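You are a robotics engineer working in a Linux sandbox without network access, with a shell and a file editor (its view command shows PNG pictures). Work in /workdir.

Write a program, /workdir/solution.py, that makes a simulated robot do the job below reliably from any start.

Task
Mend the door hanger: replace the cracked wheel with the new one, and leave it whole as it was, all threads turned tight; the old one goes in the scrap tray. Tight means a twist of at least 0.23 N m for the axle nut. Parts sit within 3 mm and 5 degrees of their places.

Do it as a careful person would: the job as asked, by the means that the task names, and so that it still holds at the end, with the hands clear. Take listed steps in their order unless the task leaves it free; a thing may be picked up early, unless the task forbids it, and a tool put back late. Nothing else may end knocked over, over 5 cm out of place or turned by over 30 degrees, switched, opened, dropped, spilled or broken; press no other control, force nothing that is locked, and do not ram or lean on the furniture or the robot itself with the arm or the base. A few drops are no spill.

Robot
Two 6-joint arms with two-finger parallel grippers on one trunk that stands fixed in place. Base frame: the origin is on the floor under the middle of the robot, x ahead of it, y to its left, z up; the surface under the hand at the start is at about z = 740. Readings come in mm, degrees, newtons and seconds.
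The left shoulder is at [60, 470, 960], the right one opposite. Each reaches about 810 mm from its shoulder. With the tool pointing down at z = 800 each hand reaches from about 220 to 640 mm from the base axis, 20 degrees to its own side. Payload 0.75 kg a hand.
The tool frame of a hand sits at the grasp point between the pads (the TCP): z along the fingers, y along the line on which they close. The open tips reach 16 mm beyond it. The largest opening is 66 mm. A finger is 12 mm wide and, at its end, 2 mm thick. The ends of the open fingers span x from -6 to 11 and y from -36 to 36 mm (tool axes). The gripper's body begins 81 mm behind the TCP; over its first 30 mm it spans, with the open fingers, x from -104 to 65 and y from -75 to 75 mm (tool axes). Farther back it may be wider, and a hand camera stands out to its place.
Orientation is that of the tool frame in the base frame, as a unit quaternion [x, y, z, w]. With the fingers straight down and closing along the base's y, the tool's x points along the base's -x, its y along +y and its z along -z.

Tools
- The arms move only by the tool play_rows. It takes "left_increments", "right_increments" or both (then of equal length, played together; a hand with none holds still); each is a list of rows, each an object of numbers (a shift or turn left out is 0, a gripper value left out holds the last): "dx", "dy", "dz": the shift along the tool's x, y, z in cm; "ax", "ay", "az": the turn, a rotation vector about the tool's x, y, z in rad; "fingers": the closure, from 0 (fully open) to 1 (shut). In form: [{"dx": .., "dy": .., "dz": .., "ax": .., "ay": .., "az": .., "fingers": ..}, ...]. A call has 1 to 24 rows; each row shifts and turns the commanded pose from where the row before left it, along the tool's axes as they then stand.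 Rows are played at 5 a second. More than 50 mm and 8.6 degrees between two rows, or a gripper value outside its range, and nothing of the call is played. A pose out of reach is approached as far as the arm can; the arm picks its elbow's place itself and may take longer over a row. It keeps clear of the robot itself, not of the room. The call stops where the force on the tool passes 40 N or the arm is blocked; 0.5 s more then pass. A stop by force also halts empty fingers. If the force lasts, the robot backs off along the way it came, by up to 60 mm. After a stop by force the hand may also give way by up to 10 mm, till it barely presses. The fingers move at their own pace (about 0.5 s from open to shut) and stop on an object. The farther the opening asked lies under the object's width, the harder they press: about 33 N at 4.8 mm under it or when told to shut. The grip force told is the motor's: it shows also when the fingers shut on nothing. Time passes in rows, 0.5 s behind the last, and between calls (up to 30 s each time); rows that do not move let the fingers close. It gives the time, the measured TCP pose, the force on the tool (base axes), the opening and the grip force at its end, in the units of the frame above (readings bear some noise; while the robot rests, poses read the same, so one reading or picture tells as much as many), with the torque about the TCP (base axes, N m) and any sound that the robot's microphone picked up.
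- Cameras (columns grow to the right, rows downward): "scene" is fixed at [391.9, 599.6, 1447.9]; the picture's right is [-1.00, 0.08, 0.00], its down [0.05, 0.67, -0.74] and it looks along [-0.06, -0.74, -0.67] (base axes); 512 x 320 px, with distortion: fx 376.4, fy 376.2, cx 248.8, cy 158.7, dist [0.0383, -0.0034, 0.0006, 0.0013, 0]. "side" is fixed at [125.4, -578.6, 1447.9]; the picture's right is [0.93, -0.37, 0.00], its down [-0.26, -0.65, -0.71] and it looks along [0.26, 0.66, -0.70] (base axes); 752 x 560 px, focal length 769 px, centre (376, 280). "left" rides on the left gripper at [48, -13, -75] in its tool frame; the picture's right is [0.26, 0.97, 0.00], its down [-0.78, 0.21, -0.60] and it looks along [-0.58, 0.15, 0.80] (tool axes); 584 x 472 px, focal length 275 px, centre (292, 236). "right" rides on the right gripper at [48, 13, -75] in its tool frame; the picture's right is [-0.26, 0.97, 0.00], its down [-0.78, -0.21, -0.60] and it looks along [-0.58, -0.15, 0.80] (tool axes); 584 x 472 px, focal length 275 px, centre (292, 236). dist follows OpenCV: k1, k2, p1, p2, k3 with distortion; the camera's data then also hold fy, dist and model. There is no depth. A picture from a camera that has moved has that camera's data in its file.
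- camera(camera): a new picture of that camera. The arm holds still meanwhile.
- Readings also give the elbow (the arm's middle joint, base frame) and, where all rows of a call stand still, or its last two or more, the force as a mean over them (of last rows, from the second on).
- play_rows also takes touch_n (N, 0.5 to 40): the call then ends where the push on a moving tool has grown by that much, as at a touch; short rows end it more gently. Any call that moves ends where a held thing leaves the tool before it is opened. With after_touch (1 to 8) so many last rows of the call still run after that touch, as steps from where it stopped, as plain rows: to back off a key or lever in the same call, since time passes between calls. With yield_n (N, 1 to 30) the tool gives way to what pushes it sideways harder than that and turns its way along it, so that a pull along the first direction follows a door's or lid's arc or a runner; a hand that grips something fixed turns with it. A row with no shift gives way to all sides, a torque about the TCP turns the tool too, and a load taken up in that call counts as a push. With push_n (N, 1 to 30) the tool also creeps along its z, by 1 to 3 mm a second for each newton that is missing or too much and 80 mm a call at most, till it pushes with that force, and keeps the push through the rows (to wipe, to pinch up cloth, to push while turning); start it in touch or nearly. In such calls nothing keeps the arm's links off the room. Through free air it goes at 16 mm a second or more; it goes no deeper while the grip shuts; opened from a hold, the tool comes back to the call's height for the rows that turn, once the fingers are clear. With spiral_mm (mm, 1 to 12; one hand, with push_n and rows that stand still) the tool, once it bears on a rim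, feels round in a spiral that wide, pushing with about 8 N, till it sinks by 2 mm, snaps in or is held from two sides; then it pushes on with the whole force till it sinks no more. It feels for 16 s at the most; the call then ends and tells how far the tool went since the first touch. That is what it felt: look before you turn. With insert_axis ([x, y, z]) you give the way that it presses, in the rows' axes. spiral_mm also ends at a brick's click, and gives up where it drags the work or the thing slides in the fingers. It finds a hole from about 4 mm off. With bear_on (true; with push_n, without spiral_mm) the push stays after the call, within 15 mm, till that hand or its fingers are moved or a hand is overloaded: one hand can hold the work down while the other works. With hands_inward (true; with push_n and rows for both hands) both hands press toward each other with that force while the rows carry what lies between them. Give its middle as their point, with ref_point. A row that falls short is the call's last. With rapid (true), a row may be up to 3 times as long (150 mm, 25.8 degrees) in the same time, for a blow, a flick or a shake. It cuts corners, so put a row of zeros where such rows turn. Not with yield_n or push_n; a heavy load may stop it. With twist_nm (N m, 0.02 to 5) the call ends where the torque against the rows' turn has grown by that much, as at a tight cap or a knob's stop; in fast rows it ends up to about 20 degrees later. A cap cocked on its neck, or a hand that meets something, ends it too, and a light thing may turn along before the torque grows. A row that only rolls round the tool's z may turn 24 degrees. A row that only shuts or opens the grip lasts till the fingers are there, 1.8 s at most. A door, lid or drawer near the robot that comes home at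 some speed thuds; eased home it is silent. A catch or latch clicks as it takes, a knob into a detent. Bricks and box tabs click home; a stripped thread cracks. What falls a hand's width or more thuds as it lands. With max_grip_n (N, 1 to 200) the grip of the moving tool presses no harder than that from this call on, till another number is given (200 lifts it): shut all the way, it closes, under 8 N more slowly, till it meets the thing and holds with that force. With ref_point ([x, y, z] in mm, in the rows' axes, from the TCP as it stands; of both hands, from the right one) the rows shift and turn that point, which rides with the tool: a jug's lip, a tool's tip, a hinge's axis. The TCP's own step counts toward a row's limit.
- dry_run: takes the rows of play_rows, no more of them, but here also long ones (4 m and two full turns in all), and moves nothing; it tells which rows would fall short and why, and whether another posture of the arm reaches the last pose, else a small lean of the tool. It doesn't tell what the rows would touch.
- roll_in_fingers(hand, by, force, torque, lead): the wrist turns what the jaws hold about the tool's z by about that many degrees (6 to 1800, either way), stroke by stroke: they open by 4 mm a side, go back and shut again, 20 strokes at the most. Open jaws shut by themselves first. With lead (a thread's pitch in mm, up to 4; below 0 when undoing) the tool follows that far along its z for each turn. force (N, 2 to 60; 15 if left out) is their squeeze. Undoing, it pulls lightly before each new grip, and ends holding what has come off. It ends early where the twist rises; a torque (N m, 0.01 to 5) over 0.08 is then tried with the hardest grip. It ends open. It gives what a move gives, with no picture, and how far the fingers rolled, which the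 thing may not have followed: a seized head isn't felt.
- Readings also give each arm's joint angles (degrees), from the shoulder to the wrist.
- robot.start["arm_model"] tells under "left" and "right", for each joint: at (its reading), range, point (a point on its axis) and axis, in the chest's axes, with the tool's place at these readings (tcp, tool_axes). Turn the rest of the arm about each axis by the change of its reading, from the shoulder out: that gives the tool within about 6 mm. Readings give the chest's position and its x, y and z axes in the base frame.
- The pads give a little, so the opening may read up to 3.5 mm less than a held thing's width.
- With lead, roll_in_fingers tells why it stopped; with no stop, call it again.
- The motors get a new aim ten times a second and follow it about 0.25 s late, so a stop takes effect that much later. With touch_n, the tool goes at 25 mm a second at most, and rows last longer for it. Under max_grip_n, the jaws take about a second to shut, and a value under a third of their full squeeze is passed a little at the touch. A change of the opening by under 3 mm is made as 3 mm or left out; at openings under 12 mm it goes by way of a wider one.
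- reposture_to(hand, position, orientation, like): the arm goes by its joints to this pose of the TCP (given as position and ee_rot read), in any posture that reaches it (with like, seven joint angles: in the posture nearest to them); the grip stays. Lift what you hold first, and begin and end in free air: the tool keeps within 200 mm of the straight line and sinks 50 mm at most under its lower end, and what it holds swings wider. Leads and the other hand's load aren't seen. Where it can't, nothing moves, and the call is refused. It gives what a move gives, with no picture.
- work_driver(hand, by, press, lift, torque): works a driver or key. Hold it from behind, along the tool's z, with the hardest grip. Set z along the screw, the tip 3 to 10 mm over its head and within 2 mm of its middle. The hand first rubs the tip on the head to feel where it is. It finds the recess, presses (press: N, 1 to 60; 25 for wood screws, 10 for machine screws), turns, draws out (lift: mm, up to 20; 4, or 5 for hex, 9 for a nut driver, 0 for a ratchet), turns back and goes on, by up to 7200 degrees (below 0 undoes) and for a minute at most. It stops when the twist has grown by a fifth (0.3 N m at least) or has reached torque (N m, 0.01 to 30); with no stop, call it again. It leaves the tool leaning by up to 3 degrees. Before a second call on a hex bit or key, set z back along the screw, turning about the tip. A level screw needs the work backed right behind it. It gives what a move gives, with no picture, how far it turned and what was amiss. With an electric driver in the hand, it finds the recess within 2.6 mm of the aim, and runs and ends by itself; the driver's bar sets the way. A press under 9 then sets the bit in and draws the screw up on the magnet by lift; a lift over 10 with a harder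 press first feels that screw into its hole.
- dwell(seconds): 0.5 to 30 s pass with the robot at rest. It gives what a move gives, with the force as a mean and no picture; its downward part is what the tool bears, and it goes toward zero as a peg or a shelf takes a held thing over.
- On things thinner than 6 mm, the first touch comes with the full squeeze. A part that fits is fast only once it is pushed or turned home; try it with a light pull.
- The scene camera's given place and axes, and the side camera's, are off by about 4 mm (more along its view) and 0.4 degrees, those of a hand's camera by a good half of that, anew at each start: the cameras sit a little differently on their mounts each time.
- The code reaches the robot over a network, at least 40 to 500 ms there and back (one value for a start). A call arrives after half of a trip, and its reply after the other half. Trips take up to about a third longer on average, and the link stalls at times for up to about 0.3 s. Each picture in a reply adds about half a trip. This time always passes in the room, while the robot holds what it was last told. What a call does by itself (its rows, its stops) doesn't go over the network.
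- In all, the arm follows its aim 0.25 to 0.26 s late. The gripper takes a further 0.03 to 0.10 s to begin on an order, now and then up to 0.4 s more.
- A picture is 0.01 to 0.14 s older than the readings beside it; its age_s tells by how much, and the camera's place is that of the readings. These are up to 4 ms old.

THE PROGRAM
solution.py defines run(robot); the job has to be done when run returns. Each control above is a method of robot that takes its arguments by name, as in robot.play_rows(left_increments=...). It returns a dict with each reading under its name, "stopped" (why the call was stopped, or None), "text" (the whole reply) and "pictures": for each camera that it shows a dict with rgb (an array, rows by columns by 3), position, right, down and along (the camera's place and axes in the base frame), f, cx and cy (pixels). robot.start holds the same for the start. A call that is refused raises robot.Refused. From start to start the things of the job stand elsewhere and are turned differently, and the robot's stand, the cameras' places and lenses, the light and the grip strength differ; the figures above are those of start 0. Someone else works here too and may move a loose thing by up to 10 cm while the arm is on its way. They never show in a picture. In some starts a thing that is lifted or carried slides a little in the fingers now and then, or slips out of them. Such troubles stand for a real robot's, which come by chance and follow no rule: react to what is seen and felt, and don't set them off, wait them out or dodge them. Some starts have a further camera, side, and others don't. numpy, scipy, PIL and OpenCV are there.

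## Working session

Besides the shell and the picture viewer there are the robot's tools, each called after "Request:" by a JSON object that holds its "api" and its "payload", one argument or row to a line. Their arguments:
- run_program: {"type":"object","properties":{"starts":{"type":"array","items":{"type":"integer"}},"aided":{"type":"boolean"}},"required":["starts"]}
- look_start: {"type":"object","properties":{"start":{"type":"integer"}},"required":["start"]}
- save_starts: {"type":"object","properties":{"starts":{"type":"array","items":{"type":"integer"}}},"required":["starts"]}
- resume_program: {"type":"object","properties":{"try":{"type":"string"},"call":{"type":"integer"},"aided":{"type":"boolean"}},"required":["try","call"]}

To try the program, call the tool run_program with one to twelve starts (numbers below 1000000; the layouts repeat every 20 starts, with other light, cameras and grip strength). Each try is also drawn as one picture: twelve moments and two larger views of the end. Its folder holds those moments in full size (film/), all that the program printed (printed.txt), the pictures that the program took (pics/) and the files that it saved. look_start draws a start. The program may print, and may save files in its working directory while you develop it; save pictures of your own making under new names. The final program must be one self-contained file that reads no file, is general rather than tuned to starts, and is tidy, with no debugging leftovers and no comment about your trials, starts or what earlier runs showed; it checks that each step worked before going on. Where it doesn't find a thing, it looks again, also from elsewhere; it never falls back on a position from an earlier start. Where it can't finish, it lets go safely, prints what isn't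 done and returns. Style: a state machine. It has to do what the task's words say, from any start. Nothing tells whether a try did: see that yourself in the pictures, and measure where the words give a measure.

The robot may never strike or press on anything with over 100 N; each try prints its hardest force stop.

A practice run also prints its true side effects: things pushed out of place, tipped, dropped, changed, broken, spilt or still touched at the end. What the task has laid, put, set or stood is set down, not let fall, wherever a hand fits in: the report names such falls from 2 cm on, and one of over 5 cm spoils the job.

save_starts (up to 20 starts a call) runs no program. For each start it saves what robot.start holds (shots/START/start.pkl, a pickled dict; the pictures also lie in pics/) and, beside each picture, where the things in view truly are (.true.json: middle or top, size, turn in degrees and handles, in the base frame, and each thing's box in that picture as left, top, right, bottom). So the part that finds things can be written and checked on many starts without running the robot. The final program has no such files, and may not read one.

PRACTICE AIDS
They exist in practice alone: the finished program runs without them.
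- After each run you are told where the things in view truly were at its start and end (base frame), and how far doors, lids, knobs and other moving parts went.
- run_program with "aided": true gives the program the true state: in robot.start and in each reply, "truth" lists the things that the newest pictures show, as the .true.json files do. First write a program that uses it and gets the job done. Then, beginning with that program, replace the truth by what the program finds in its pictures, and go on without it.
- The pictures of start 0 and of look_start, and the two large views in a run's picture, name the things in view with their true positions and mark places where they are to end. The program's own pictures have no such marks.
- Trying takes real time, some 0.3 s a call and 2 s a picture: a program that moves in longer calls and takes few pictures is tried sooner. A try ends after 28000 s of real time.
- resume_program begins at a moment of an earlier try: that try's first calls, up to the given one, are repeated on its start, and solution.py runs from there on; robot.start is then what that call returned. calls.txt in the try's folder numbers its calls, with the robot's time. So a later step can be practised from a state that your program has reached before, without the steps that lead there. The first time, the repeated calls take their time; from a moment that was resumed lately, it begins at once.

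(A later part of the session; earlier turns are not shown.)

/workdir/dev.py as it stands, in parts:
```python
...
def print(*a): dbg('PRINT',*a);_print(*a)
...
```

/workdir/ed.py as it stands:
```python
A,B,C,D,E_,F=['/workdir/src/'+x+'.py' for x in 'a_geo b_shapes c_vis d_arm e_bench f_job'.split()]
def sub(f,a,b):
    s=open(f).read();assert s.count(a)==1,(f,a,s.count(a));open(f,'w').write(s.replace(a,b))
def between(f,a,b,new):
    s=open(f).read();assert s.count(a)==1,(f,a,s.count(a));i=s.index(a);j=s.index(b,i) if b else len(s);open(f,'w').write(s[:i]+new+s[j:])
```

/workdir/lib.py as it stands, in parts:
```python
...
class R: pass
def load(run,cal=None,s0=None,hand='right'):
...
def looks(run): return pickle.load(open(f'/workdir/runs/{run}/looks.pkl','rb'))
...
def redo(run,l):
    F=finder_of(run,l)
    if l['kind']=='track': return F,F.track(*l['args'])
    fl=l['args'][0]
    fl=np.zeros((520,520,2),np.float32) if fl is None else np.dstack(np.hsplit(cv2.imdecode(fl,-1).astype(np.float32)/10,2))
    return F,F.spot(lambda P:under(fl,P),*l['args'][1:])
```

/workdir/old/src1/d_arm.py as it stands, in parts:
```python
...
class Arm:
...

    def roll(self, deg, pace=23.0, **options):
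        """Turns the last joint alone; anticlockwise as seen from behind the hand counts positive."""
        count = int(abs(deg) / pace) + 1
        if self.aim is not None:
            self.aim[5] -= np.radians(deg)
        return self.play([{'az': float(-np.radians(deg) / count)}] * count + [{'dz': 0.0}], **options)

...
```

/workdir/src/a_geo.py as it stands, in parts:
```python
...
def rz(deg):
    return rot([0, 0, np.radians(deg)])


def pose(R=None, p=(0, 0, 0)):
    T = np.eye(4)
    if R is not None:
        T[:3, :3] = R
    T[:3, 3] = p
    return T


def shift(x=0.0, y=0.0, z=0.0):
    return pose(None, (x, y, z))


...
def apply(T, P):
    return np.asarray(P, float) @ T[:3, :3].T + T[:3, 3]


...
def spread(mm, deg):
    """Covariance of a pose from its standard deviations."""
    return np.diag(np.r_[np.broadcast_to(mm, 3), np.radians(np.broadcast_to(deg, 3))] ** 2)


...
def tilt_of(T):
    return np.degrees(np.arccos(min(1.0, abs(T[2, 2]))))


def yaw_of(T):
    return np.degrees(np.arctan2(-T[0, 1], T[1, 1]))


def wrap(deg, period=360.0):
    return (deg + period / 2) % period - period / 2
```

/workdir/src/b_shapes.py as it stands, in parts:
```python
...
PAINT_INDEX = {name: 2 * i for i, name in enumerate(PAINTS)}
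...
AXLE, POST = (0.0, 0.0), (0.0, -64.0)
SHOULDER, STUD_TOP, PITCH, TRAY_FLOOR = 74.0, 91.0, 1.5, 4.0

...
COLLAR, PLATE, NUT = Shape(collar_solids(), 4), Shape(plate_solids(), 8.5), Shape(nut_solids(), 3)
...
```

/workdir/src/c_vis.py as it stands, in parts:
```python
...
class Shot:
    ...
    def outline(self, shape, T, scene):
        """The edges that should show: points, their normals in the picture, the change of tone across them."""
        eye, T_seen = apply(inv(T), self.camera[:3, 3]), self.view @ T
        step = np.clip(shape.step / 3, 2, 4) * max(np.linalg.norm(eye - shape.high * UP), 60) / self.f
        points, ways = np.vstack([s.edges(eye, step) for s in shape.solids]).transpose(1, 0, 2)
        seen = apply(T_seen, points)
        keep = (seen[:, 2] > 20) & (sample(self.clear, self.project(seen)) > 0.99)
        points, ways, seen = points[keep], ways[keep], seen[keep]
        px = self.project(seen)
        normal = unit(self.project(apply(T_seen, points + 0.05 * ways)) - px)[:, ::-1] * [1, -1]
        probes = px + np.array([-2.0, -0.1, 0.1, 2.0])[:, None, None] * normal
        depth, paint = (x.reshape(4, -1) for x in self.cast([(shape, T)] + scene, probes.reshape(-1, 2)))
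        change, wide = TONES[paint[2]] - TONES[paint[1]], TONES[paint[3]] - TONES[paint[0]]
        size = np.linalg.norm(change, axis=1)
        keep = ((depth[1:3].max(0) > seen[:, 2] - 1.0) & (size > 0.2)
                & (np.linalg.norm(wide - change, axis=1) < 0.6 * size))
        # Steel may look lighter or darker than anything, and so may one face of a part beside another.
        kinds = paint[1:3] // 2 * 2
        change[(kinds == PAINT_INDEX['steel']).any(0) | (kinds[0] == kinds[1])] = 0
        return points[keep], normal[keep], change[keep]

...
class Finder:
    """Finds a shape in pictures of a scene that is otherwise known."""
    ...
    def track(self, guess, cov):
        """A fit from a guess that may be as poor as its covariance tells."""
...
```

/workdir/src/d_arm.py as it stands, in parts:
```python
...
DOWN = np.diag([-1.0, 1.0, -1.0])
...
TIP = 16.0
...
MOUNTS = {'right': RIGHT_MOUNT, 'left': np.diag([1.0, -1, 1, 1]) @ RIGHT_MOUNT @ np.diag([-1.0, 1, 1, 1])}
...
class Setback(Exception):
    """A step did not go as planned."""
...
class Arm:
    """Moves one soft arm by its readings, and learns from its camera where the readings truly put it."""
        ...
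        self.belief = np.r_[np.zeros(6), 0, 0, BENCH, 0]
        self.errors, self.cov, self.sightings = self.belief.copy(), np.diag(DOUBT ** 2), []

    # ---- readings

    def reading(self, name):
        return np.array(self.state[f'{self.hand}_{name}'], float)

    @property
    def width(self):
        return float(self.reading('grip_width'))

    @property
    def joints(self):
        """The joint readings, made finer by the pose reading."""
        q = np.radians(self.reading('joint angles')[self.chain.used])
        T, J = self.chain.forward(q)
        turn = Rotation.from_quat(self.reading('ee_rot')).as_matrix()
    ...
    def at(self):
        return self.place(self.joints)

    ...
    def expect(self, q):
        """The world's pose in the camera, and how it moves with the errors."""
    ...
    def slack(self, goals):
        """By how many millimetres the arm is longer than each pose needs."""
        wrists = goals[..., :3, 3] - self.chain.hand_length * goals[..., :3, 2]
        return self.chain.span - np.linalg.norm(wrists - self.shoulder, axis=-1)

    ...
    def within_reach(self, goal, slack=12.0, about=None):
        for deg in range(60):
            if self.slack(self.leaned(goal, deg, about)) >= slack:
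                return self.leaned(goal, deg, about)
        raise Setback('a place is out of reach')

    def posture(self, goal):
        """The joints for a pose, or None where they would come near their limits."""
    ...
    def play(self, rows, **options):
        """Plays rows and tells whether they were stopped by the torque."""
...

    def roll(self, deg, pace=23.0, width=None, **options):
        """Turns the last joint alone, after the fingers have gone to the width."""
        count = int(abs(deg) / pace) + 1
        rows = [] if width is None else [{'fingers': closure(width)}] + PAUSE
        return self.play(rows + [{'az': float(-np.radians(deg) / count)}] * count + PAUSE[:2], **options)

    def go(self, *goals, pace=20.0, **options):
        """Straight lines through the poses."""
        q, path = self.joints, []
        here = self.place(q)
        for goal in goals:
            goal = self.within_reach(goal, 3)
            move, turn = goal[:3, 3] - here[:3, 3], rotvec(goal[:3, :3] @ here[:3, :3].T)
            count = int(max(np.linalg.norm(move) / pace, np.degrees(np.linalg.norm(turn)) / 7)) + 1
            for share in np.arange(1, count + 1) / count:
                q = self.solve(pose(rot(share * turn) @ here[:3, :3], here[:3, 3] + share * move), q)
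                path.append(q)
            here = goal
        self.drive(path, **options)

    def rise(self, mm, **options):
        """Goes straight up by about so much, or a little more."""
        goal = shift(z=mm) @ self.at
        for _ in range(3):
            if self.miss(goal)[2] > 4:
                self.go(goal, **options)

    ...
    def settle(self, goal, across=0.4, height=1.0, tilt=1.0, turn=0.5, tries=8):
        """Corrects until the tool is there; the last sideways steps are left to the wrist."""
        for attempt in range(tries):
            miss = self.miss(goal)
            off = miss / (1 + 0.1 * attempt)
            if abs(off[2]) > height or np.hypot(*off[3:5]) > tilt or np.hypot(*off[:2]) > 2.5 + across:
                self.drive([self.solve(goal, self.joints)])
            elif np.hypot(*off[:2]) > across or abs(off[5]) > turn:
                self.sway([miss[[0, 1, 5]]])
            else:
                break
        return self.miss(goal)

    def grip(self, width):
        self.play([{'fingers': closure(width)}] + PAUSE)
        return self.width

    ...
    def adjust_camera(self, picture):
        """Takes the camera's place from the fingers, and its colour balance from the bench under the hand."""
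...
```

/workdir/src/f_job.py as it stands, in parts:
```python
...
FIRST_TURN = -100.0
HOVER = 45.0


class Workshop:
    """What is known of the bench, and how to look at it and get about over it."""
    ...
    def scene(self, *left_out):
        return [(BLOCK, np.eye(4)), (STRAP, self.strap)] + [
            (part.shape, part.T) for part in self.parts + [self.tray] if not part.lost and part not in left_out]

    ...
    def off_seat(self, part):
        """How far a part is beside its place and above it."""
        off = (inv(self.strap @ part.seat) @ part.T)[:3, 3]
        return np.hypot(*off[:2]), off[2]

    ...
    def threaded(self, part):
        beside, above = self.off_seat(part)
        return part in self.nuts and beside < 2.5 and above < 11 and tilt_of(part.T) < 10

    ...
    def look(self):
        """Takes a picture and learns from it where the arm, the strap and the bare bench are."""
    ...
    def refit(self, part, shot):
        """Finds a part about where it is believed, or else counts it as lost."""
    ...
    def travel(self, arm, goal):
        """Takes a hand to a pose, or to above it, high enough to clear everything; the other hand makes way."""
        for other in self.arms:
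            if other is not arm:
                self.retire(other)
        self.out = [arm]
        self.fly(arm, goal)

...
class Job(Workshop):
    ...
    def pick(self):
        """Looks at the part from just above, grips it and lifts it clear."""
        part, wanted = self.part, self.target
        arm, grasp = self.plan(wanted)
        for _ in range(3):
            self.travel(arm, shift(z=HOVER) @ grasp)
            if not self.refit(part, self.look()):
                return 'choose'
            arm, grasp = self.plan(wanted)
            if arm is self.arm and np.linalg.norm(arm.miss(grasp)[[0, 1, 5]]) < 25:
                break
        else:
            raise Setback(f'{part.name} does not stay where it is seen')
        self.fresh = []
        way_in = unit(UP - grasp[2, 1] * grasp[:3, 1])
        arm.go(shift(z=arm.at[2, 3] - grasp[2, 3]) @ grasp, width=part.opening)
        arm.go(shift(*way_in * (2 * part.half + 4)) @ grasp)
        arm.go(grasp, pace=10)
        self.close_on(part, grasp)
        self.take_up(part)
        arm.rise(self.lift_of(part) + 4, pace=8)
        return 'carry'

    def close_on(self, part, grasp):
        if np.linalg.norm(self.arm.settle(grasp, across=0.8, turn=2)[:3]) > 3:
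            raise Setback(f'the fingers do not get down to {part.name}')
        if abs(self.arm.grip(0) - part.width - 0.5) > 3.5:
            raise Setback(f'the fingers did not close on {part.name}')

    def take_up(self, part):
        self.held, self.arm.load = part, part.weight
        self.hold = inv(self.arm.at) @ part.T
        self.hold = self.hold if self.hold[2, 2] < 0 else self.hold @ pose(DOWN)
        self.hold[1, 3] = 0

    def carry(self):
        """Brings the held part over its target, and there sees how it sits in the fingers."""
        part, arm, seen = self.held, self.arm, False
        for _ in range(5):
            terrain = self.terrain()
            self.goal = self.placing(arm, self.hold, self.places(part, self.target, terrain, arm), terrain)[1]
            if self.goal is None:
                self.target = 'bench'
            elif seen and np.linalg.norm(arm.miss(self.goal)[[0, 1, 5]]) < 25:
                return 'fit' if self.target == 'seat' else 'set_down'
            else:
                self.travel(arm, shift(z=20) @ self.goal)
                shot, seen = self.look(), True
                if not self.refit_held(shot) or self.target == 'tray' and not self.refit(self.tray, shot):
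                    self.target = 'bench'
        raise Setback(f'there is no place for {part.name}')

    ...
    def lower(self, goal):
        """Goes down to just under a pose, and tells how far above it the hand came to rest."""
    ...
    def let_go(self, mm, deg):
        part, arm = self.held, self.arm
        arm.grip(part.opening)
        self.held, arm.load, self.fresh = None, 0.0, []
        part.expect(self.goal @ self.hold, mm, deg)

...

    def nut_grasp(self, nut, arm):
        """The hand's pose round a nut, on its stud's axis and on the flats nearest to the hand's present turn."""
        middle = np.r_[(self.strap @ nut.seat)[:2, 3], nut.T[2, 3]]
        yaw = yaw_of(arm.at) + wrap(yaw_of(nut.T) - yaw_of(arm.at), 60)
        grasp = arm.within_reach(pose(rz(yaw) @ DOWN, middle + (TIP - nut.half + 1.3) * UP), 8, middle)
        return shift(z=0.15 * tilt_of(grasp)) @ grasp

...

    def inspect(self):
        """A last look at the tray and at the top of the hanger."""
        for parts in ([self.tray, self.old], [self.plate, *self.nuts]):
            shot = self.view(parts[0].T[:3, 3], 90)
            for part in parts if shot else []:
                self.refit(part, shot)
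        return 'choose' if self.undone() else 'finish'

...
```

```bash
cd /workdir; python3 - <<'E'
from ed import *
between(C,"        size = np.linalg.norm(change, axis=1)\n        keep = ((depth","        return points[keep], normal","""        size, kinds = np.linalg.norm(change, axis=1), paint[1:3] // 2 * 2
        # Steel may look lighter or darker than anything, and so may one face of a part beside another.
        vague = (kinds == PAINT_INDEX['steel']).any(0) | (kinds[0] == kinds[1])
        keep = (depth[1:3].max(0) > seen[:, 2] - 1.0) & (size > np.where(vague, 0, 0.2))
        lone = keep & (np.linalg.norm(wide - change, axis=1) < 0.6 * size)
        keep = lone if lone.sum() > 0.2 * keep.sum() else keep
        change[vague] = 0
""")
between(D,"    def roll(self","    def go(self",'''    def roll(self, deg, pace=23.0, **options):
        """Turns the last joint alone."""
        count = int(abs(deg) / pace) + 1
        return self.play([{'az': float(-np.radians(deg) / count)}] * count, **options)

''')
sub(D,'''    @property
    def twist(self):''','''    def near(self, goal):
        """Whether a pose lies about under the hand, with no long way round for the wrist."""
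        q = self.posture(goal)
        return q is not None and np.hypot(*self.miss(goal)[:2]) < 20 and abs(q - self.joints)[5] < np.radians(40)

    @property
    def twist(self):''')
sub(D,"tries=8","tries=12")
sub(D,"off = miss / (1 + 0.1 * attempt)","off = miss / (1 + 0.07 * attempt)")
sub(F,"if arm is self.arm and np.linalg.norm(arm.miss(grasp)[[0, 1, 5]]) < 25:","if arm is self.arm and arm.near(grasp):")
sub(F,"elif seen and np.linalg.norm(arm.miss(self.goal)[[0, 1, 5]]) < 25:","elif seen and arm.near(self.goal):")
between(F,"    def close_on(self","        if abs(self.arm.grip(0)",'''    def close_on(self, part, grasp, leeway=1.0):
        miss = self.arm.settle(grasp, across=0.8, height=leeway, turn=2)
        if np.hypot(*miss[:2]) > 3 or abs(miss[2]) > leeway + 2:
            raise Setback(f'the fingers do not get down to {part.name}')
''')
between(F,"    def nut_grasp(self","    def inspect(self",'''    def nut_grasp(self, nut, arm, tips):
        """The hand's pose with its tips at a height, on a nut's stud and the flats nearest to its present turn."""
        middle = np.r_[(self.strap @ nut.seat)[:2, 3], nut.T[2, 3]]
        yaw = yaw_of(arm.at) + wrap(yaw_of(nut.T) - yaw_of(arm.at), 60)
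        grasp = arm.within_reach(pose(rz(yaw) @ DOWN, np.r_[middle[:2], tips + TIP]), 8, middle)
        return shift(z=0.15 * tilt_of(grasp)) @ grasp

    def reach_nut(self, nut):
        """Looks at a nut from just above and, if it sits on its stud, brings the open fingers down to it."""
        arm = max(self.arms, key=lambda arm: min(arm.slack(nut.T @ pose(DOWN)), 20) + 5 * (arm is self.arm))
        self.travel(arm, shift(z=HOVER) @ self.nut_grasp(nut, arm, PLATE_TOP))
        if not (self.refit(nut, self.look()) and self.threaded(nut)):
            return False
        self.fresh = []
        over = shift(z=22) @ self.nut_grasp(nut, arm, PLATE_TOP)
        arm.go(over, width=NUT_OPENING)
        arm.settle(over, across=1.5, height=4, turn=5)
        arm.go(shift(z=-14) @ over, pace=8)
        return True

    def regrip(self, nut, deg, by_tips=False):
        """Takes a new grip on a nut with room for a turn; the tips rise clear of the plate while the wrist goes back."""
        arm, sense = self.arm, np.sign(deg)
        arm.grip(NUT_OPENING)
        if sense * arm.twist + abs(deg) > STROKE_END:
            arm.settle(self.nut_grasp(nut, arm, PLATE_TOP + 9), across=2.5, height=3, tilt=3, turn=30)
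            arm.roll(-sense * 60 * ((STROKE_END - 8 + sense * arm.twist) // 60))
        underside = max(nut.T[2, 3] - nut.half, PLATE_TOP)
        lowest, highest = max(PLATE_TOP + 0.7, underside - (0 if by_tips else 4)), underside + 2.7
        self.close_on(nut, self.nut_grasp(nut, arm, (lowest + highest) / 2), (highest - lowest) / 2)

    def turn_nut(self, nut, deg, **options):
        """Turns a gripped nut by so much, or as far as the wrist allows, and tells whether the twist stopped it."""
        arm, sense, before = self.arm, np.sign(deg), self.arm.twist
        stopped = arm.roll(sense * min(abs(deg), STROKE_END - sense * before), **options)
        nut.T = shift(z=PITCH * (arm.twist - before) / 360) @ nut.T
        nut.T[:3, :3] = rz(yaw_of(arm.at) - sense * SLIP * max(arm.width - nut.width, 0))
        return stopped

    def unscrew(self):
        """Runs a nut up and off its thread, lifts it, and sees that the cheek plate stays behind."""
        nut = self.part
        if not self.reach_nut(nut):
            return 'choose'
        arm, nut.tight = self.arm, False
        for _ in range(9):
            to_go = 360 * (STUD_TOP + nut.half - nut.T[2, 3]) / PITCH - 170
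            if to_go > 30:
                self.regrip(nut, to_go)
                self.turn_nut(nut, to_go)
        self.regrip(nut, 360, by_tips=True)
        self.turn_nut(nut, 360)
        nut.T[2, 3] = STUD_TOP + nut.half
        self.goal, self.helper = arm.at, arm
        self.take_up(nut)
        arm.rise(9, pace=4)
        found = Finder([self.look()], PLATE, self.scene(self.plate)).track(self.plate.T, spread((1, 1, 6), (3, 3, 1)))
        if found.share < 0.65 or found.T[2, 3] < self.plate.T[2, 3] + 4:
            arm.rise(self.goal[2, 3] + 20 - arm.at[2, 3], pace=6)
            return 'carry'
        self.lower(self.goal)
        self.let_go((0.7, 0.7, 3), (1, 1, 10))
        return 'confirm'

    def screw(self):
        """Runs a nut down until the twist rises, pressing while it takes the thread, and then turns it tight."""
        nut = self.part
        if not self.reach_nut(nut):
            return 'choose'
        arm = self.arm
        for _ in range(int(self.off_seat(nut)[1] / PITCH) + 6):
            above = self.off_seat(nut)[1]
            self.regrip(nut, -360)
            if above > 7:
                arm.go(shift(z=-3) @ arm.at)
            if self.turn_nut(nut, -360, pace=23 if above > 3 else 8, twist_nm=0.7 * TIGHT):
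                nut.tight = self.tighten(nut)
                if nut.tight:
                    break
        arm.grip(nut.opening)
        nut.T[2, 3] = max(nut.T[2, 3], nut.seat[2, 3])
        nut.expect(nut.T, (0.7, 0.7, 3), (1, 1, 10))
        return 'confirm'

    def tighten(self, nut):
        """Turns on in small steps, for a good margin over the twist that is asked, and tells whether that is passed."""
        arm, most = self.arm, 0.0
        for _ in range(4):
            self.regrip(nut, -25)
            for _ in range(5):
                self.turn_nut(nut, -2.5)
                most = max(most, arm.torque)
                if most > 1.75 * TIGHT or arm.width > nut.width + 0.9:
                    break
            if not 0.6 * TIGHT < most < 1.75 * TIGHT:
                break
            if self.off_seat(nut)[1] < 3:
                nut.T[2, 3] = nut.seat[2, 3]
        return bool(most > 1.15 * TIGHT)

''')
sub(F,"HOVER = 45.0\n","HOVER = 45.0\nNUT_OPENING = 34.0\nSLIP = 11.0  # degrees by which a nut lags the fingers for each millimetre that it forces them apart\n")
sub(B,"SHOULDER, STUD_TOP, PITCH, TRAY_FLOOR = 74.0, 91.0, 1.5, 4.0","SHOULDER, PLATE_TOP, STUD_TOP, PITCH, TRAY_FLOOR = 74.0, 82.0, 91.0, 1.5, 4.0")
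E
cat >> lib.py <<'E'
_G={}
def regain(run,l):
    if run not in _G:
        r=R();r.start=pickle.load(open(f'/workdir/runs/{run}/log.pkl','rb'))[0][2];st=dict(r.start);_G[run]={}
        for h in MOUNTS:
            a=Arm(r,h,st);a.adjust_camera(r.start['pictures'][h]);_G[run][h]=a.gains
    for x in l['shots']: x['meta']=x['meta'][:3]+(_G[run][x['meta'][0]],)
    return l
E
cat > t21.py <<'E'
from lib import *
import collections,multiprocessing as mp
cv2.setNumThreads(1)
def f(run):
    out=[]
    for i,l in enumerate(looks(run)):
        if l['kind']!='track' or not l['truth']: continue
        F,r=redo(run,regain(run,l));e=apply(r.T,F.shape.middle)-l['truth'][0]
        ctx='false' if np.linalg.norm(e)>8 else 'held' if l['shots'][0]['meta'][2]<60 else 'bench' if r.T[2,3]<20 else 'hanger'
        out.append((l['shape'],ctx,run,i,l['share'],l['merit'],r.share,r.merit,*e))
    return out
with mp.Pool(2) as p: O=sum(p.map(f,sys.argv[1:],1),[])
D=collections.defaultdict(list)
for o in O: D[o[:2]].append(o)
for k in sorted(D):
    a=np.array([o[4:] for o in D[k]]);w=D[k][a[:,2].argmin()]
    print(*k,len(a),'old min',a[:,:2].min(0),'med',np.median(a[:,:2],0),'new min',a[:,2:4].min(0),'med',np.median(a[:,2:4],0),'err',a[:,4:].mean(0),a[:,4:].std(0),w[2:4])
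E
time OMP_NUM_THREADS=1 python3 t21.py 025_start{3,4,5,13,15} 023_start{1,7}
```

```text
axle nut bench 32 old min [0.  0.6] med [0.8  0.94] new min [0.77 0.81] med [0.87 1.05] err [0.06 0.15 0.1 ] [0.37 0.77 0.37] ('025_start13', 69)
axle nut false 9 old min [ 0.   -0.51] med [0.42 0.4 ] new min [ 0.   -0.51] med [0.47 0.38] err [-17.28  66.67   8.25] [19.06 39.83  5.11] ('025_start13', 50)
axle nut hanger 79 old min [0.95 0.54] med [1.   0.76] new min [0.74 0.56] med [0.87 0.79] err [-0.1  -0.44  1.03] [0.59 0.55 0.6 ] ('025_start3', 49)
axle nut held 35 old min [0.53 0.12] med [0.85 0.35] new min [0.62 0.26] med [0.88 0.47] err [ 0.14 -0.1  -0.24] [0.63 0.77 0.68] ('025_start13', 16)
brass collar bench 20 old min [0.86 0.77] med [0.91 0.9 ] new min [0.85 0.8 ] med [0.91 1.08] err [-0.36  0.05 -0.58] [0.27 0.26 0.29] ('025_start3', 40)
brass collar hanger 17 old min [0.63 0.45] med [0.8  0.53] new min [0.62 0.49] med [0.79 0.66] err [ 0.08 -0.35 -0.49] [0.38 0.35 0.39] ('025_start13', 46)
brass collar held 19 old min [0.85 0.42] med [0.92 0.51] new min [0.85 0.45] med [0.92 0.66] err [ 0.06 -0.09 -0.59] [0.57 0.33 0.54] ('025_start15', 39)
cheek plate bench 16 old min [0.9  0.76] med [0.91 0.99] new min [0.9  0.79] med [0.91 1.  ] err [ 0.2  -0.    0.75] [0.25 0.55 0.53] ('025_start15', 23)
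cheek plate false 1 old min [0.44 0.53] med [0.44 0.53] new min [0.44 0.57] med [0.44 0.57] err [ -2.61   0.41 -12.12] [0. 0. 0.] ('025_start13', 25)
cheek plate hanger 20 old min [0.94 0.37] med [0.97 0.54] new min [0.93 0.36] med [0.96 0.55] err [ 0.16 -0.01  0.49] [0.42 0.33 0.26] ('025_start13', 23)
cheek plate held 26 old min [0.85 0.18] med [0.94 0.77] new min [0.83 0.19] med [0.94 0.8 ] err [0.19 0.   0.1 ] [0.64 0.61 0.84] ('025_start13', 14)
cracked wheel bench 21 old min [0.89 0.56] med [0.98 0.76] new min [0.88 0.62] med [0.98 0.83] err [ 0.05 -0.03  0.07] [0.48 0.41 0.14] ('025_start15', 29)
cracked wheel hanger 9 old min [0.97 0.52] med [0.98 0.58] new min [0.98 0.54] med [0.99 0.61] err [ 0.05 -0.25  0.01] [0.55 0.36 0.14] ('025_start4', 33)
cracked wheel held 12 old min [0.92 0.6 ] med [0.96 0.63] new min [0.93 0.61] med [0.96 0.71] err [ 0.26 -0.27  0.57] [0.71 0.52 0.68] ('023_start7', 31)
new wheel bench 18 old min [0.7  0.39] med [0.87 0.69] new min [0.72 0.28] med [0.88 0.74] err [ 0.24 -0.69 -0.23] [1.45 1.4  0.43] ('025_start15', 34)
new wheel false 2 old min [ 0.01 -0.4 ] med [ 0.01 -0.39] new min [ 0.01 -0.55] med [ 0.01 -0.55] err [ 2.96 71.81  1.82] [0.7  1.54 1.03] ('025_start4', 37)
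new wheel hanger 7 old min [0.8  0.48] med [0.87 0.57] new min [0.8  0.37] med [0.87 0.57] err [ 0.35 -0.21  0.16] [0.6  0.39 0.19] ('023_start1', 39)
new wheel held 8 old min [0.68 0.22] med [0.79 0.58] new min [0.71 0.29] med [0.81 0.6 ] err [ 0.13 -0.07  0.01] [0.55 0.44 0.4 ] ('025_start13', 38)
scrap tray bench 13 old min [0.44 0.24] med [0.51 0.48] new min [0.4  0.22] med [0.51 0.53] err [0.54 0.85 0.34] [1.85 1.06 0.93] ('025_start15', 12)
scrap tray false 3 old min [ 0.15 -0.05] med [0.3  0.05] new min [ 0.11 -0.04] med [0.35 0.06] err [11.04  9.6   0.1 ] [3.26 2.85 0.97] ('025_start5', 30)
scrap tray held 7 old min [0.38 0.15] med [0.51 0.16] new min [0.43 0.14] med [0.54 0.18] err [0.68 0.49 0.61] [0.72 1.02 0.84] ('025_start15', 32)
real	0m41.520s
user	1m13.211s
sys	0m0.343s
```

```bash
cd /workdir && wc -l src/*.py && cat src/a_geo.py src/b_shapes.py && cat mk.sh x1.py
```

```text
   90 src/a_geo.py
  219 src/b_shapes.py
  345 src/c_vis.py
  310 src/d_arm.py
  120 src/e_bench.py
  650 src/f_job.py
 1734 total
from contextlib import suppress
from itertools import product, takewhile

import cv2
import numpy as np
from scipy.spatial.transform import Rotation

# ---------------------------------------------------------------- geometry

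UP = np.array([0.0, 0.0, 1.0])


def rot(v):
    return Rotation.from_rotvec(v).as_matrix()


def rotvec(R):
    return Rotation.from_matrix(R).as_rotvec()


def rz(deg):
    return rot([0, 0, np.radians(deg)])


def pose(R=None, p=(0, 0, 0)):
    T = np.eye(4)
    if R is not None:
        T[:3, :3] = R
    T[:3, 3] = p
    return T


def shift(x=0.0, y=0.0, z=0.0):
    return pose(None, (x, y, z))


def inv(T):
    return pose(T[:3, :3].T, -T[:3, :3].T @ T[:3, 3])


def apply(T, P):
    return np.asarray(P, float) @ T[:3, :3].T + T[:3, 3]


def nudge(d):
    """The pose of a small motion: a shift in mm and a rotation vector."""
    return pose(rot(d[3:]), d[:3])


def motion(T):
    return np.r_[T[:3, 3], rotvec(T[:3, :3])]


def adjoint(T):
    """Carries a small motion from the frame T into the frame that T is given in."""
    R = T[:3, :3]
    return np.block([[R, np.cross(T[:3, 3], R.T).T], [np.zeros((3, 3)), R]])


def spread(mm, deg):
    """Covariance of a pose from its standard deviations."""
    return np.diag(np.r_[np.broadcast_to(mm, 3), np.radians(np.broadcast_to(deg, 3))] ** 2)


def unit(v):
    return v / (np.linalg.norm(v, axis=-1, keepdims=True) + 1e-12)


def turn_onto(a, b):
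    """The rotation vector that takes one direction onto another."""
    axis = np.cross(a, b)
    return unit(axis) * np.arctan2(np.linalg.norm(axis), np.dot(a, b))


def turned(T, R, about=None):
    """A pose turned about a point, by default about its own origin."""
    about = T[:3, 3] if about is None else np.asarray(about, float)
    return pose(R, about - R @ about) @ T


def tilt_of(T):
    return np.degrees(np.arccos(min(1.0, abs(T[2, 2]))))


def yaw_of(T):
    return np.degrees(np.arctan2(-T[0, 1], T[1, 1]))


def wrap(deg, period=360.0):
    return (deg + period / 2) % period - period / 2


# ---------------------------------------------------------------- shapes

# Each material's rough colour in the light and in the shade, and how far its brightness and hue may stray.
PAINTS = {
    'table': ((130, 142, 122), (95, 104, 89), 0.15, 0.08),
    'wood': ((166, 131, 85), (71, 56, 32), 0.15, 0.13),
    'dark': ((61, 61, 57), (25, 24, 21), 0.12, 0.11),
    'steel': ((156, 161, 154), (44, 45, 40), 0.25, 0.11),
    'brass': ((165, 130, 47), (75, 59, 21), 0.25, 0.17),
    'yellow': ((148, 125, 60), (78, 64, 25), 0.15, 0.13),
    'white': ((218, 219, 206), (92, 90, 79), 0.1, 0.08),
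    'red': ((160, 75, 66), (70, 21, 16), 0.2, 0.45),
}
PAINT_INDEX = {name: 2 * i for i, name in enumerate(PAINTS)}
TONE_AXES = np.array([[0.25, 2.0, 0.0], [0.3, -2.0, 1.2], [0.1, 0.0, -1.2]], np.float32)


def tone(rgb):
    """Log brightness and two log colour ratios."""
    return np.log(np.asarray(rgb, np.float32) + 14) @ TONE_AXES


TONES = tone([colour for paint in PAINTS.values() for colour in paint[:2]])


def likeness(tones, paint):
    """From 0 to 1, how much each tone looks like a paint."""
    leeway, stray = list(PAINTS.values())[paint // 2][2:]
    light, shade = TONES[paint], TONES[paint + 1]
    miss = tones - shade - np.clip((tones[..., :1] - shade[0]) / (light[0] - shade[0]), 0, 1) * (light - shade)
    return np.exp(-0.5 * ((np.maximum(np.abs(miss[..., 0]) - leeway, 0) / 0.1) ** 2
                          + (miss[..., 1] ** 2 + miss[..., 2] ** 2) / stray ** 2))


def circle(at, radius, step):
    """Points round a circle and the directions along it."""
    a = np.linspace(0, 2 * np.pi, max(10, int(2 * np.pi * radius / step)), endpoint=False)
    return at + radius * np.c_[np.cos(a), np.sin(a)], np.c_[-np.sin(a), np.cos(a)]


def chord(origin, flat, radius):
    """Where level rays enter and leave a circle about zero."""
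    a, b = (flat ** 2).sum(1) + 1e-12, flat @ origin
    disc = b * b - a * (origin @ origin - radius ** 2)
    root = np.sqrt(np.maximum(disc, 0))
    return np.where(disc > 0, (-b - root) / a, np.inf), (-b + root) / a


def raised(flat, z):
    return np.c_[flat, np.full(len(flat), z)]


def box(x0, x1, y0, y1):
    return [(x0, y0), (x1, y0), (x1, y1), (x0, y1)]


class Solid:
    """An upright cylinder (radius) or convex prism (corners, anticlockwise), with bores and painted rings."""

    def __init__(self, paint, z0, z1, radius=None, corners=None, at=(0, 0), rims='tbs', bores=(), rings=()):
        self.paint, self.z0, self.z1, self.radius, self.rims = PAINT_INDEX[paint], z0, z1, radius, rims
        self.at, self.bores, self.rings = np.array(at, float), np.reshape(bores, (-1, 3)), rings
        if radius is None:
            self.corners = np.array(corners, float) + self.at
            along = unit(np.roll(self.corners, -1, 0) - self.corners)
            self.normals = np.c_[along[:, 1], -along[:, 0]]
            self.offsets = (self.normals * self.corners).sum(1)

    def hit(self, eye, rays):
        """Distance along each ray (inf for a miss) and the paint that it meets."""
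        dz = np.where(np.abs(rays[:, 2]) < 1e-9, 1e-9, rays[:, 2])
        za, zb = (self.z0 - eye[2]) / dz, (self.z1 - eye[2]) / dz
        near, far, flat = np.minimum(za, zb), np.maximum(za, zb), rays[:, :2]
        if self.radius is None:
            rate = flat @ self.normals.T
            rate = np.where(np.abs(rate) < 1e-9, 1e-9, rate)
            t = (self.offsets - self.normals @ eye[:2]) / rate
            enter, leave = np.where(rate < 0, t, -np.inf).max(1), np.where(rate > 0, t, np.inf).min(1)
        else:
            enter, leave = chord(eye[:2] - self.at, flat, self.radius)
        t, on_face = np.maximum(enter, near), enter <= near
        paint, spot = np.full(len(rays), self.paint), eye[:2] + near[:, None] * flat
        for radius, name in self.rings:
            paint[on_face & (np.hypot(*(spot - self.at).T) < radius)] = PAINT_INDEX[name]
        for bore in self.bores:
            inside = on_face & (np.hypot(*(spot - bore[:2]).T) < bore[2])
            t, on_face = np.where(inside, chord(eye[:2] - bore[:2], flat, bore[2])[1], t), on_face & ~inside
        return np.where((t <= np.minimum(leave, far)) & (t > 0), t, np.inf), paint + ~on_face

    def rim(self, step):
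        if self.radius is not None:
            return circle(self.at, self.radius, step)
        ends = np.roll(self.corners, -1, 0)
        counts = np.maximum(2, np.linalg.norm(ends - self.corners, axis=1) // step).astype(int)
        points = [a + np.outer((np.arange(n) + 0.8) / (n + 0.6), b - a) for a, b, n in zip(self.corners, ends, counts)]
        return np.vstack(points), np.repeat(unit(ends - self.corners), counts, 0)

    def creases(self, step):
        """Points of the level edges, the directions along them, and the normals of the faces that meet there."""
        lines = ([self.rim(step)] + [circle(bore[:2], bore[2], step) for bore in self.bores]
                 + [circle(self.at, radius, step) for radius, _ in self.rings])
        found = [np.zeros((0, 4, 3))]
        for mark, z, sense in (('t', self.z1, 1), ('b', self.z0, -1)):
            for index, (points, ways) in enumerate(lines if mark in self.rims else []):
                face = raised(0 * points, sense)
                side = face if index else raised(ways[:, ::-1] * [1, -1], 0)
                found.append(np.stack([raised(points, z), raised(ways, 0), face, side], 1))
        return np.vstack(found)

    def edges(self, eye, step):
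        """Points and directions along all edges, with the upright ones as the eye sees them."""
        found = [self.creases(step)[:, :2]]
        if 's' in self.rims:
            if self.radius is None:
                posts = self.corners
            else:
                o = eye[:2] - self.at
                a = np.arctan2(o[1], o[0]) + np.arccos(min(1.0, self.radius / (np.hypot(*o) + 1e-9))) * np.r_[1, -1]
                posts = self.at + self.radius * np.c_[np.cos(a), np.sin(a)]
            for z in np.arange(self.z0 + step, self.z1 - step / 2, 1.5 * step):
                found.append(np.stack([raised(posts, z), raised(0 * posts, 1)], 1))
        return np.vstack(found)


class Shape:
    """Solids that belong together, with a thin sample of their faces and edges."""

    def __init__(self, solids, step):
        self.solids, self.step = solids, step
        self.creases = np.vstack([s.creases(step) for s in solids])
        self.hull = np.vstack([raised(s.rim(min(step, 4))[0], z) for s in solids for z in (s.z0, s.z1)])
        self.low, self.high = self.hull.min(0), self.hull.max(0)
        self.middle = (self.low + self.high) / 2
        self.radius = np.linalg.norm(self.hull - self.middle, axis=1).max() + 1
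        half = (self.high - self.middle)[:2] // step + 0.5
        grid = np.stack(np.meshgrid(*[np.arange(-n, n + 1) * step for n in half]), -1).reshape(-1, 2) + self.middle[:2]
        patches = []
        for sense in (1, -1):
            eye = sense * 1e5 * UP
            rays = unit(raised(grid, 0) - eye)
            t, paint = self.hit(eye, rays)
            met = np.isfinite(t)
            patches.append(np.c_[eye + t[met, None] * rays[met], raised(0 * grid[met], sense),
                                 np.ones(met.sum()), paint[met]])
        for s in solids:
            if 's' in s.rims:
                points, ways = s.rim(step)
                area = np.linalg.norm(points - np.roll(points, 1, 0), axis=1).mean() * (s.z1 - s.z0) / step ** 2
                patches.append(np.c_[raised(points, (s.z0 + s.z1) / 2), raised(ways[:, ::-1] * [1, -1], 0),
                                     np.tile([area, s.paint], (len(points), 1))])
        skin = np.vstack(patches)
        self.skin, self.normals, self.areas = skin[:, :3], skin[:, 3:6], skin[:, 6] / len(patches[0])
        self.paints = skin[:, 7].astype(int) // 2 * 2
        self.feet = np.vstack([self.hull[::1 + len(self.hull) // 60], self.skin[::1 + len(self.skin) // 30]])

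    def hit(self, eye, rays):
        depth, paint = np.full(len(rays), np.inf), np.zeros(len(rays), int)
        near = np.flatnonzero(np.linalg.norm(np.cross(unit(rays), self.middle - eye), axis=1) < self.radius)
        for solid in self.solids if len(near) else []:
            t, p = solid.hit(eye, rays[near])
            paint[near], depth[near] = np.where(t < depth[near], p, paint[near]), np.minimum(t, depth[near])
        return depth, paint


# The world's frame lies on the bench under the axle, with y along the strap. A loose part's frame lies in its middle.
AXLE, POST = (0.0, 0.0), (0.0, -64.0)
SHOULDER, PLATE_TOP, STUD_TOP, PITCH, TRAY_FLOOR = 74.0, 82.0, 91.0, 1.5, 4.0


def block_solids():
    return ([Solid('wood', 0, 29.0, corners=box(-39.65, 39.65, -94.7, 199.6))]
            + [Solid('steel', 29, 46, 3.9, at=(0, y), rims='t') for y in (75, 165)]
            + [Solid('steel', 29, 30.1, 3.95, at=(x, y), rims='t') for x in (-30, 30) for y in (-80, 185)])


def strap_solids():
    """The strap with its two studs and the collar under the wheel."""
    return ([Solid('dark', 29.0, 34.4, corners=box(-19.9, 19.9, -85, 190)),
             Solid('brass', 35, 42.8, 12.9, rims='t'),
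             Solid('steel', 35, SHOULDER - 0.5, 7.45, at=AXLE, rims='ts'),
             Solid('steel', 35, SHOULDER - 0.5, 8.45, at=POST, rims='ts')]
            + [Solid('steel', 73, STUD_TOP - 1.2, 4.6, at=at, rims='ts') for at in (AXLE, POST)])


def wheel_solids(paint, z=0.0):
    hub = dict(bores=[(0, 0, 7.9)], rings=((17.4, 'steel'), (15.2, 'dark'), (11.2, 'steel')))
    return [Solid(paint, z + 6, z + 10.2, 27.9, rims='ts', bores=hub['bores']),
            Solid(paint, z - 10.2, z - 6, 27.9, rims='bs', bores=hub['bores']),
            Solid(paint, z - 11, z + 11, 22.5, **hub)]


def collar_solids(z=0.0):
    return [Solid('brass', z - 3.8, z + 3.8, 12.9, bores=[(0, 0, 8.0)])]


def plate_solids(y=0.0, z=0.0):
    return [Solid('dark', z - 3.6, z + 3.8, corners=box(-17.7, 17.7, -49.7, 49.7), at=(0, y),
                  bores=[(0, y - 32, 5.9), (0, y + 32, 5.9)])]


def nut_solids(y=0.0, z=0.0):
    corners = [9.85 * np.array([np.cos(a), np.sin(a)]) for a in np.radians(np.arange(0, 360, 60))]
    return [Solid('steel', z - 4, z + 4, corners=corners, at=(0, y), bores=[(0, y, 5.3)])]


def tray_solids():
    outer = np.array([(54, -42), (54, 42), (47, 49), (-47, 49), (-54, 42), (-54, -42), (-47, -49), (47, -49)])
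    walls = [Solid('red', 12, 27, corners=[a, b, 0.93 * b, 0.93 * a], rims='t')
             for a, b in zip(outer, np.roll(outer, -1, 0))]
    return [Solid('red', 0, TRAY_FLOOR, corners=0.97 * outer, rims='b')] + walls


BLOCK, STRAP, TRAY = Shape(block_solids(), 14), Shape(strap_solids(), 12), Shape(tray_solids(), 14)
OLD_WHEEL, NEW_WHEEL = Shape(wheel_solids('yellow'), 7), Shape(wheel_solids('white'), 7)
COLLAR, PLATE, NUT = Shape(collar_solids(), 4), Shape(plate_solids(), 8.5), Shape(nut_solids(), 3)
HANGER = Shape(block_solids() + strap_solids() + wheel_solids('yellow', 54) + collar_solids(69)
               + plate_solids(-32, 78) + nut_solids(0, 86) + nut_solids(-64, 86), 12)
#!/bin/sh
cd /workdir; cat src/[a-z]_*.py dev.py "$@" > solution.py; python3 -c "import solution"
MAXCALLS=1500;MAXPICS=150;MAXSET=10
```

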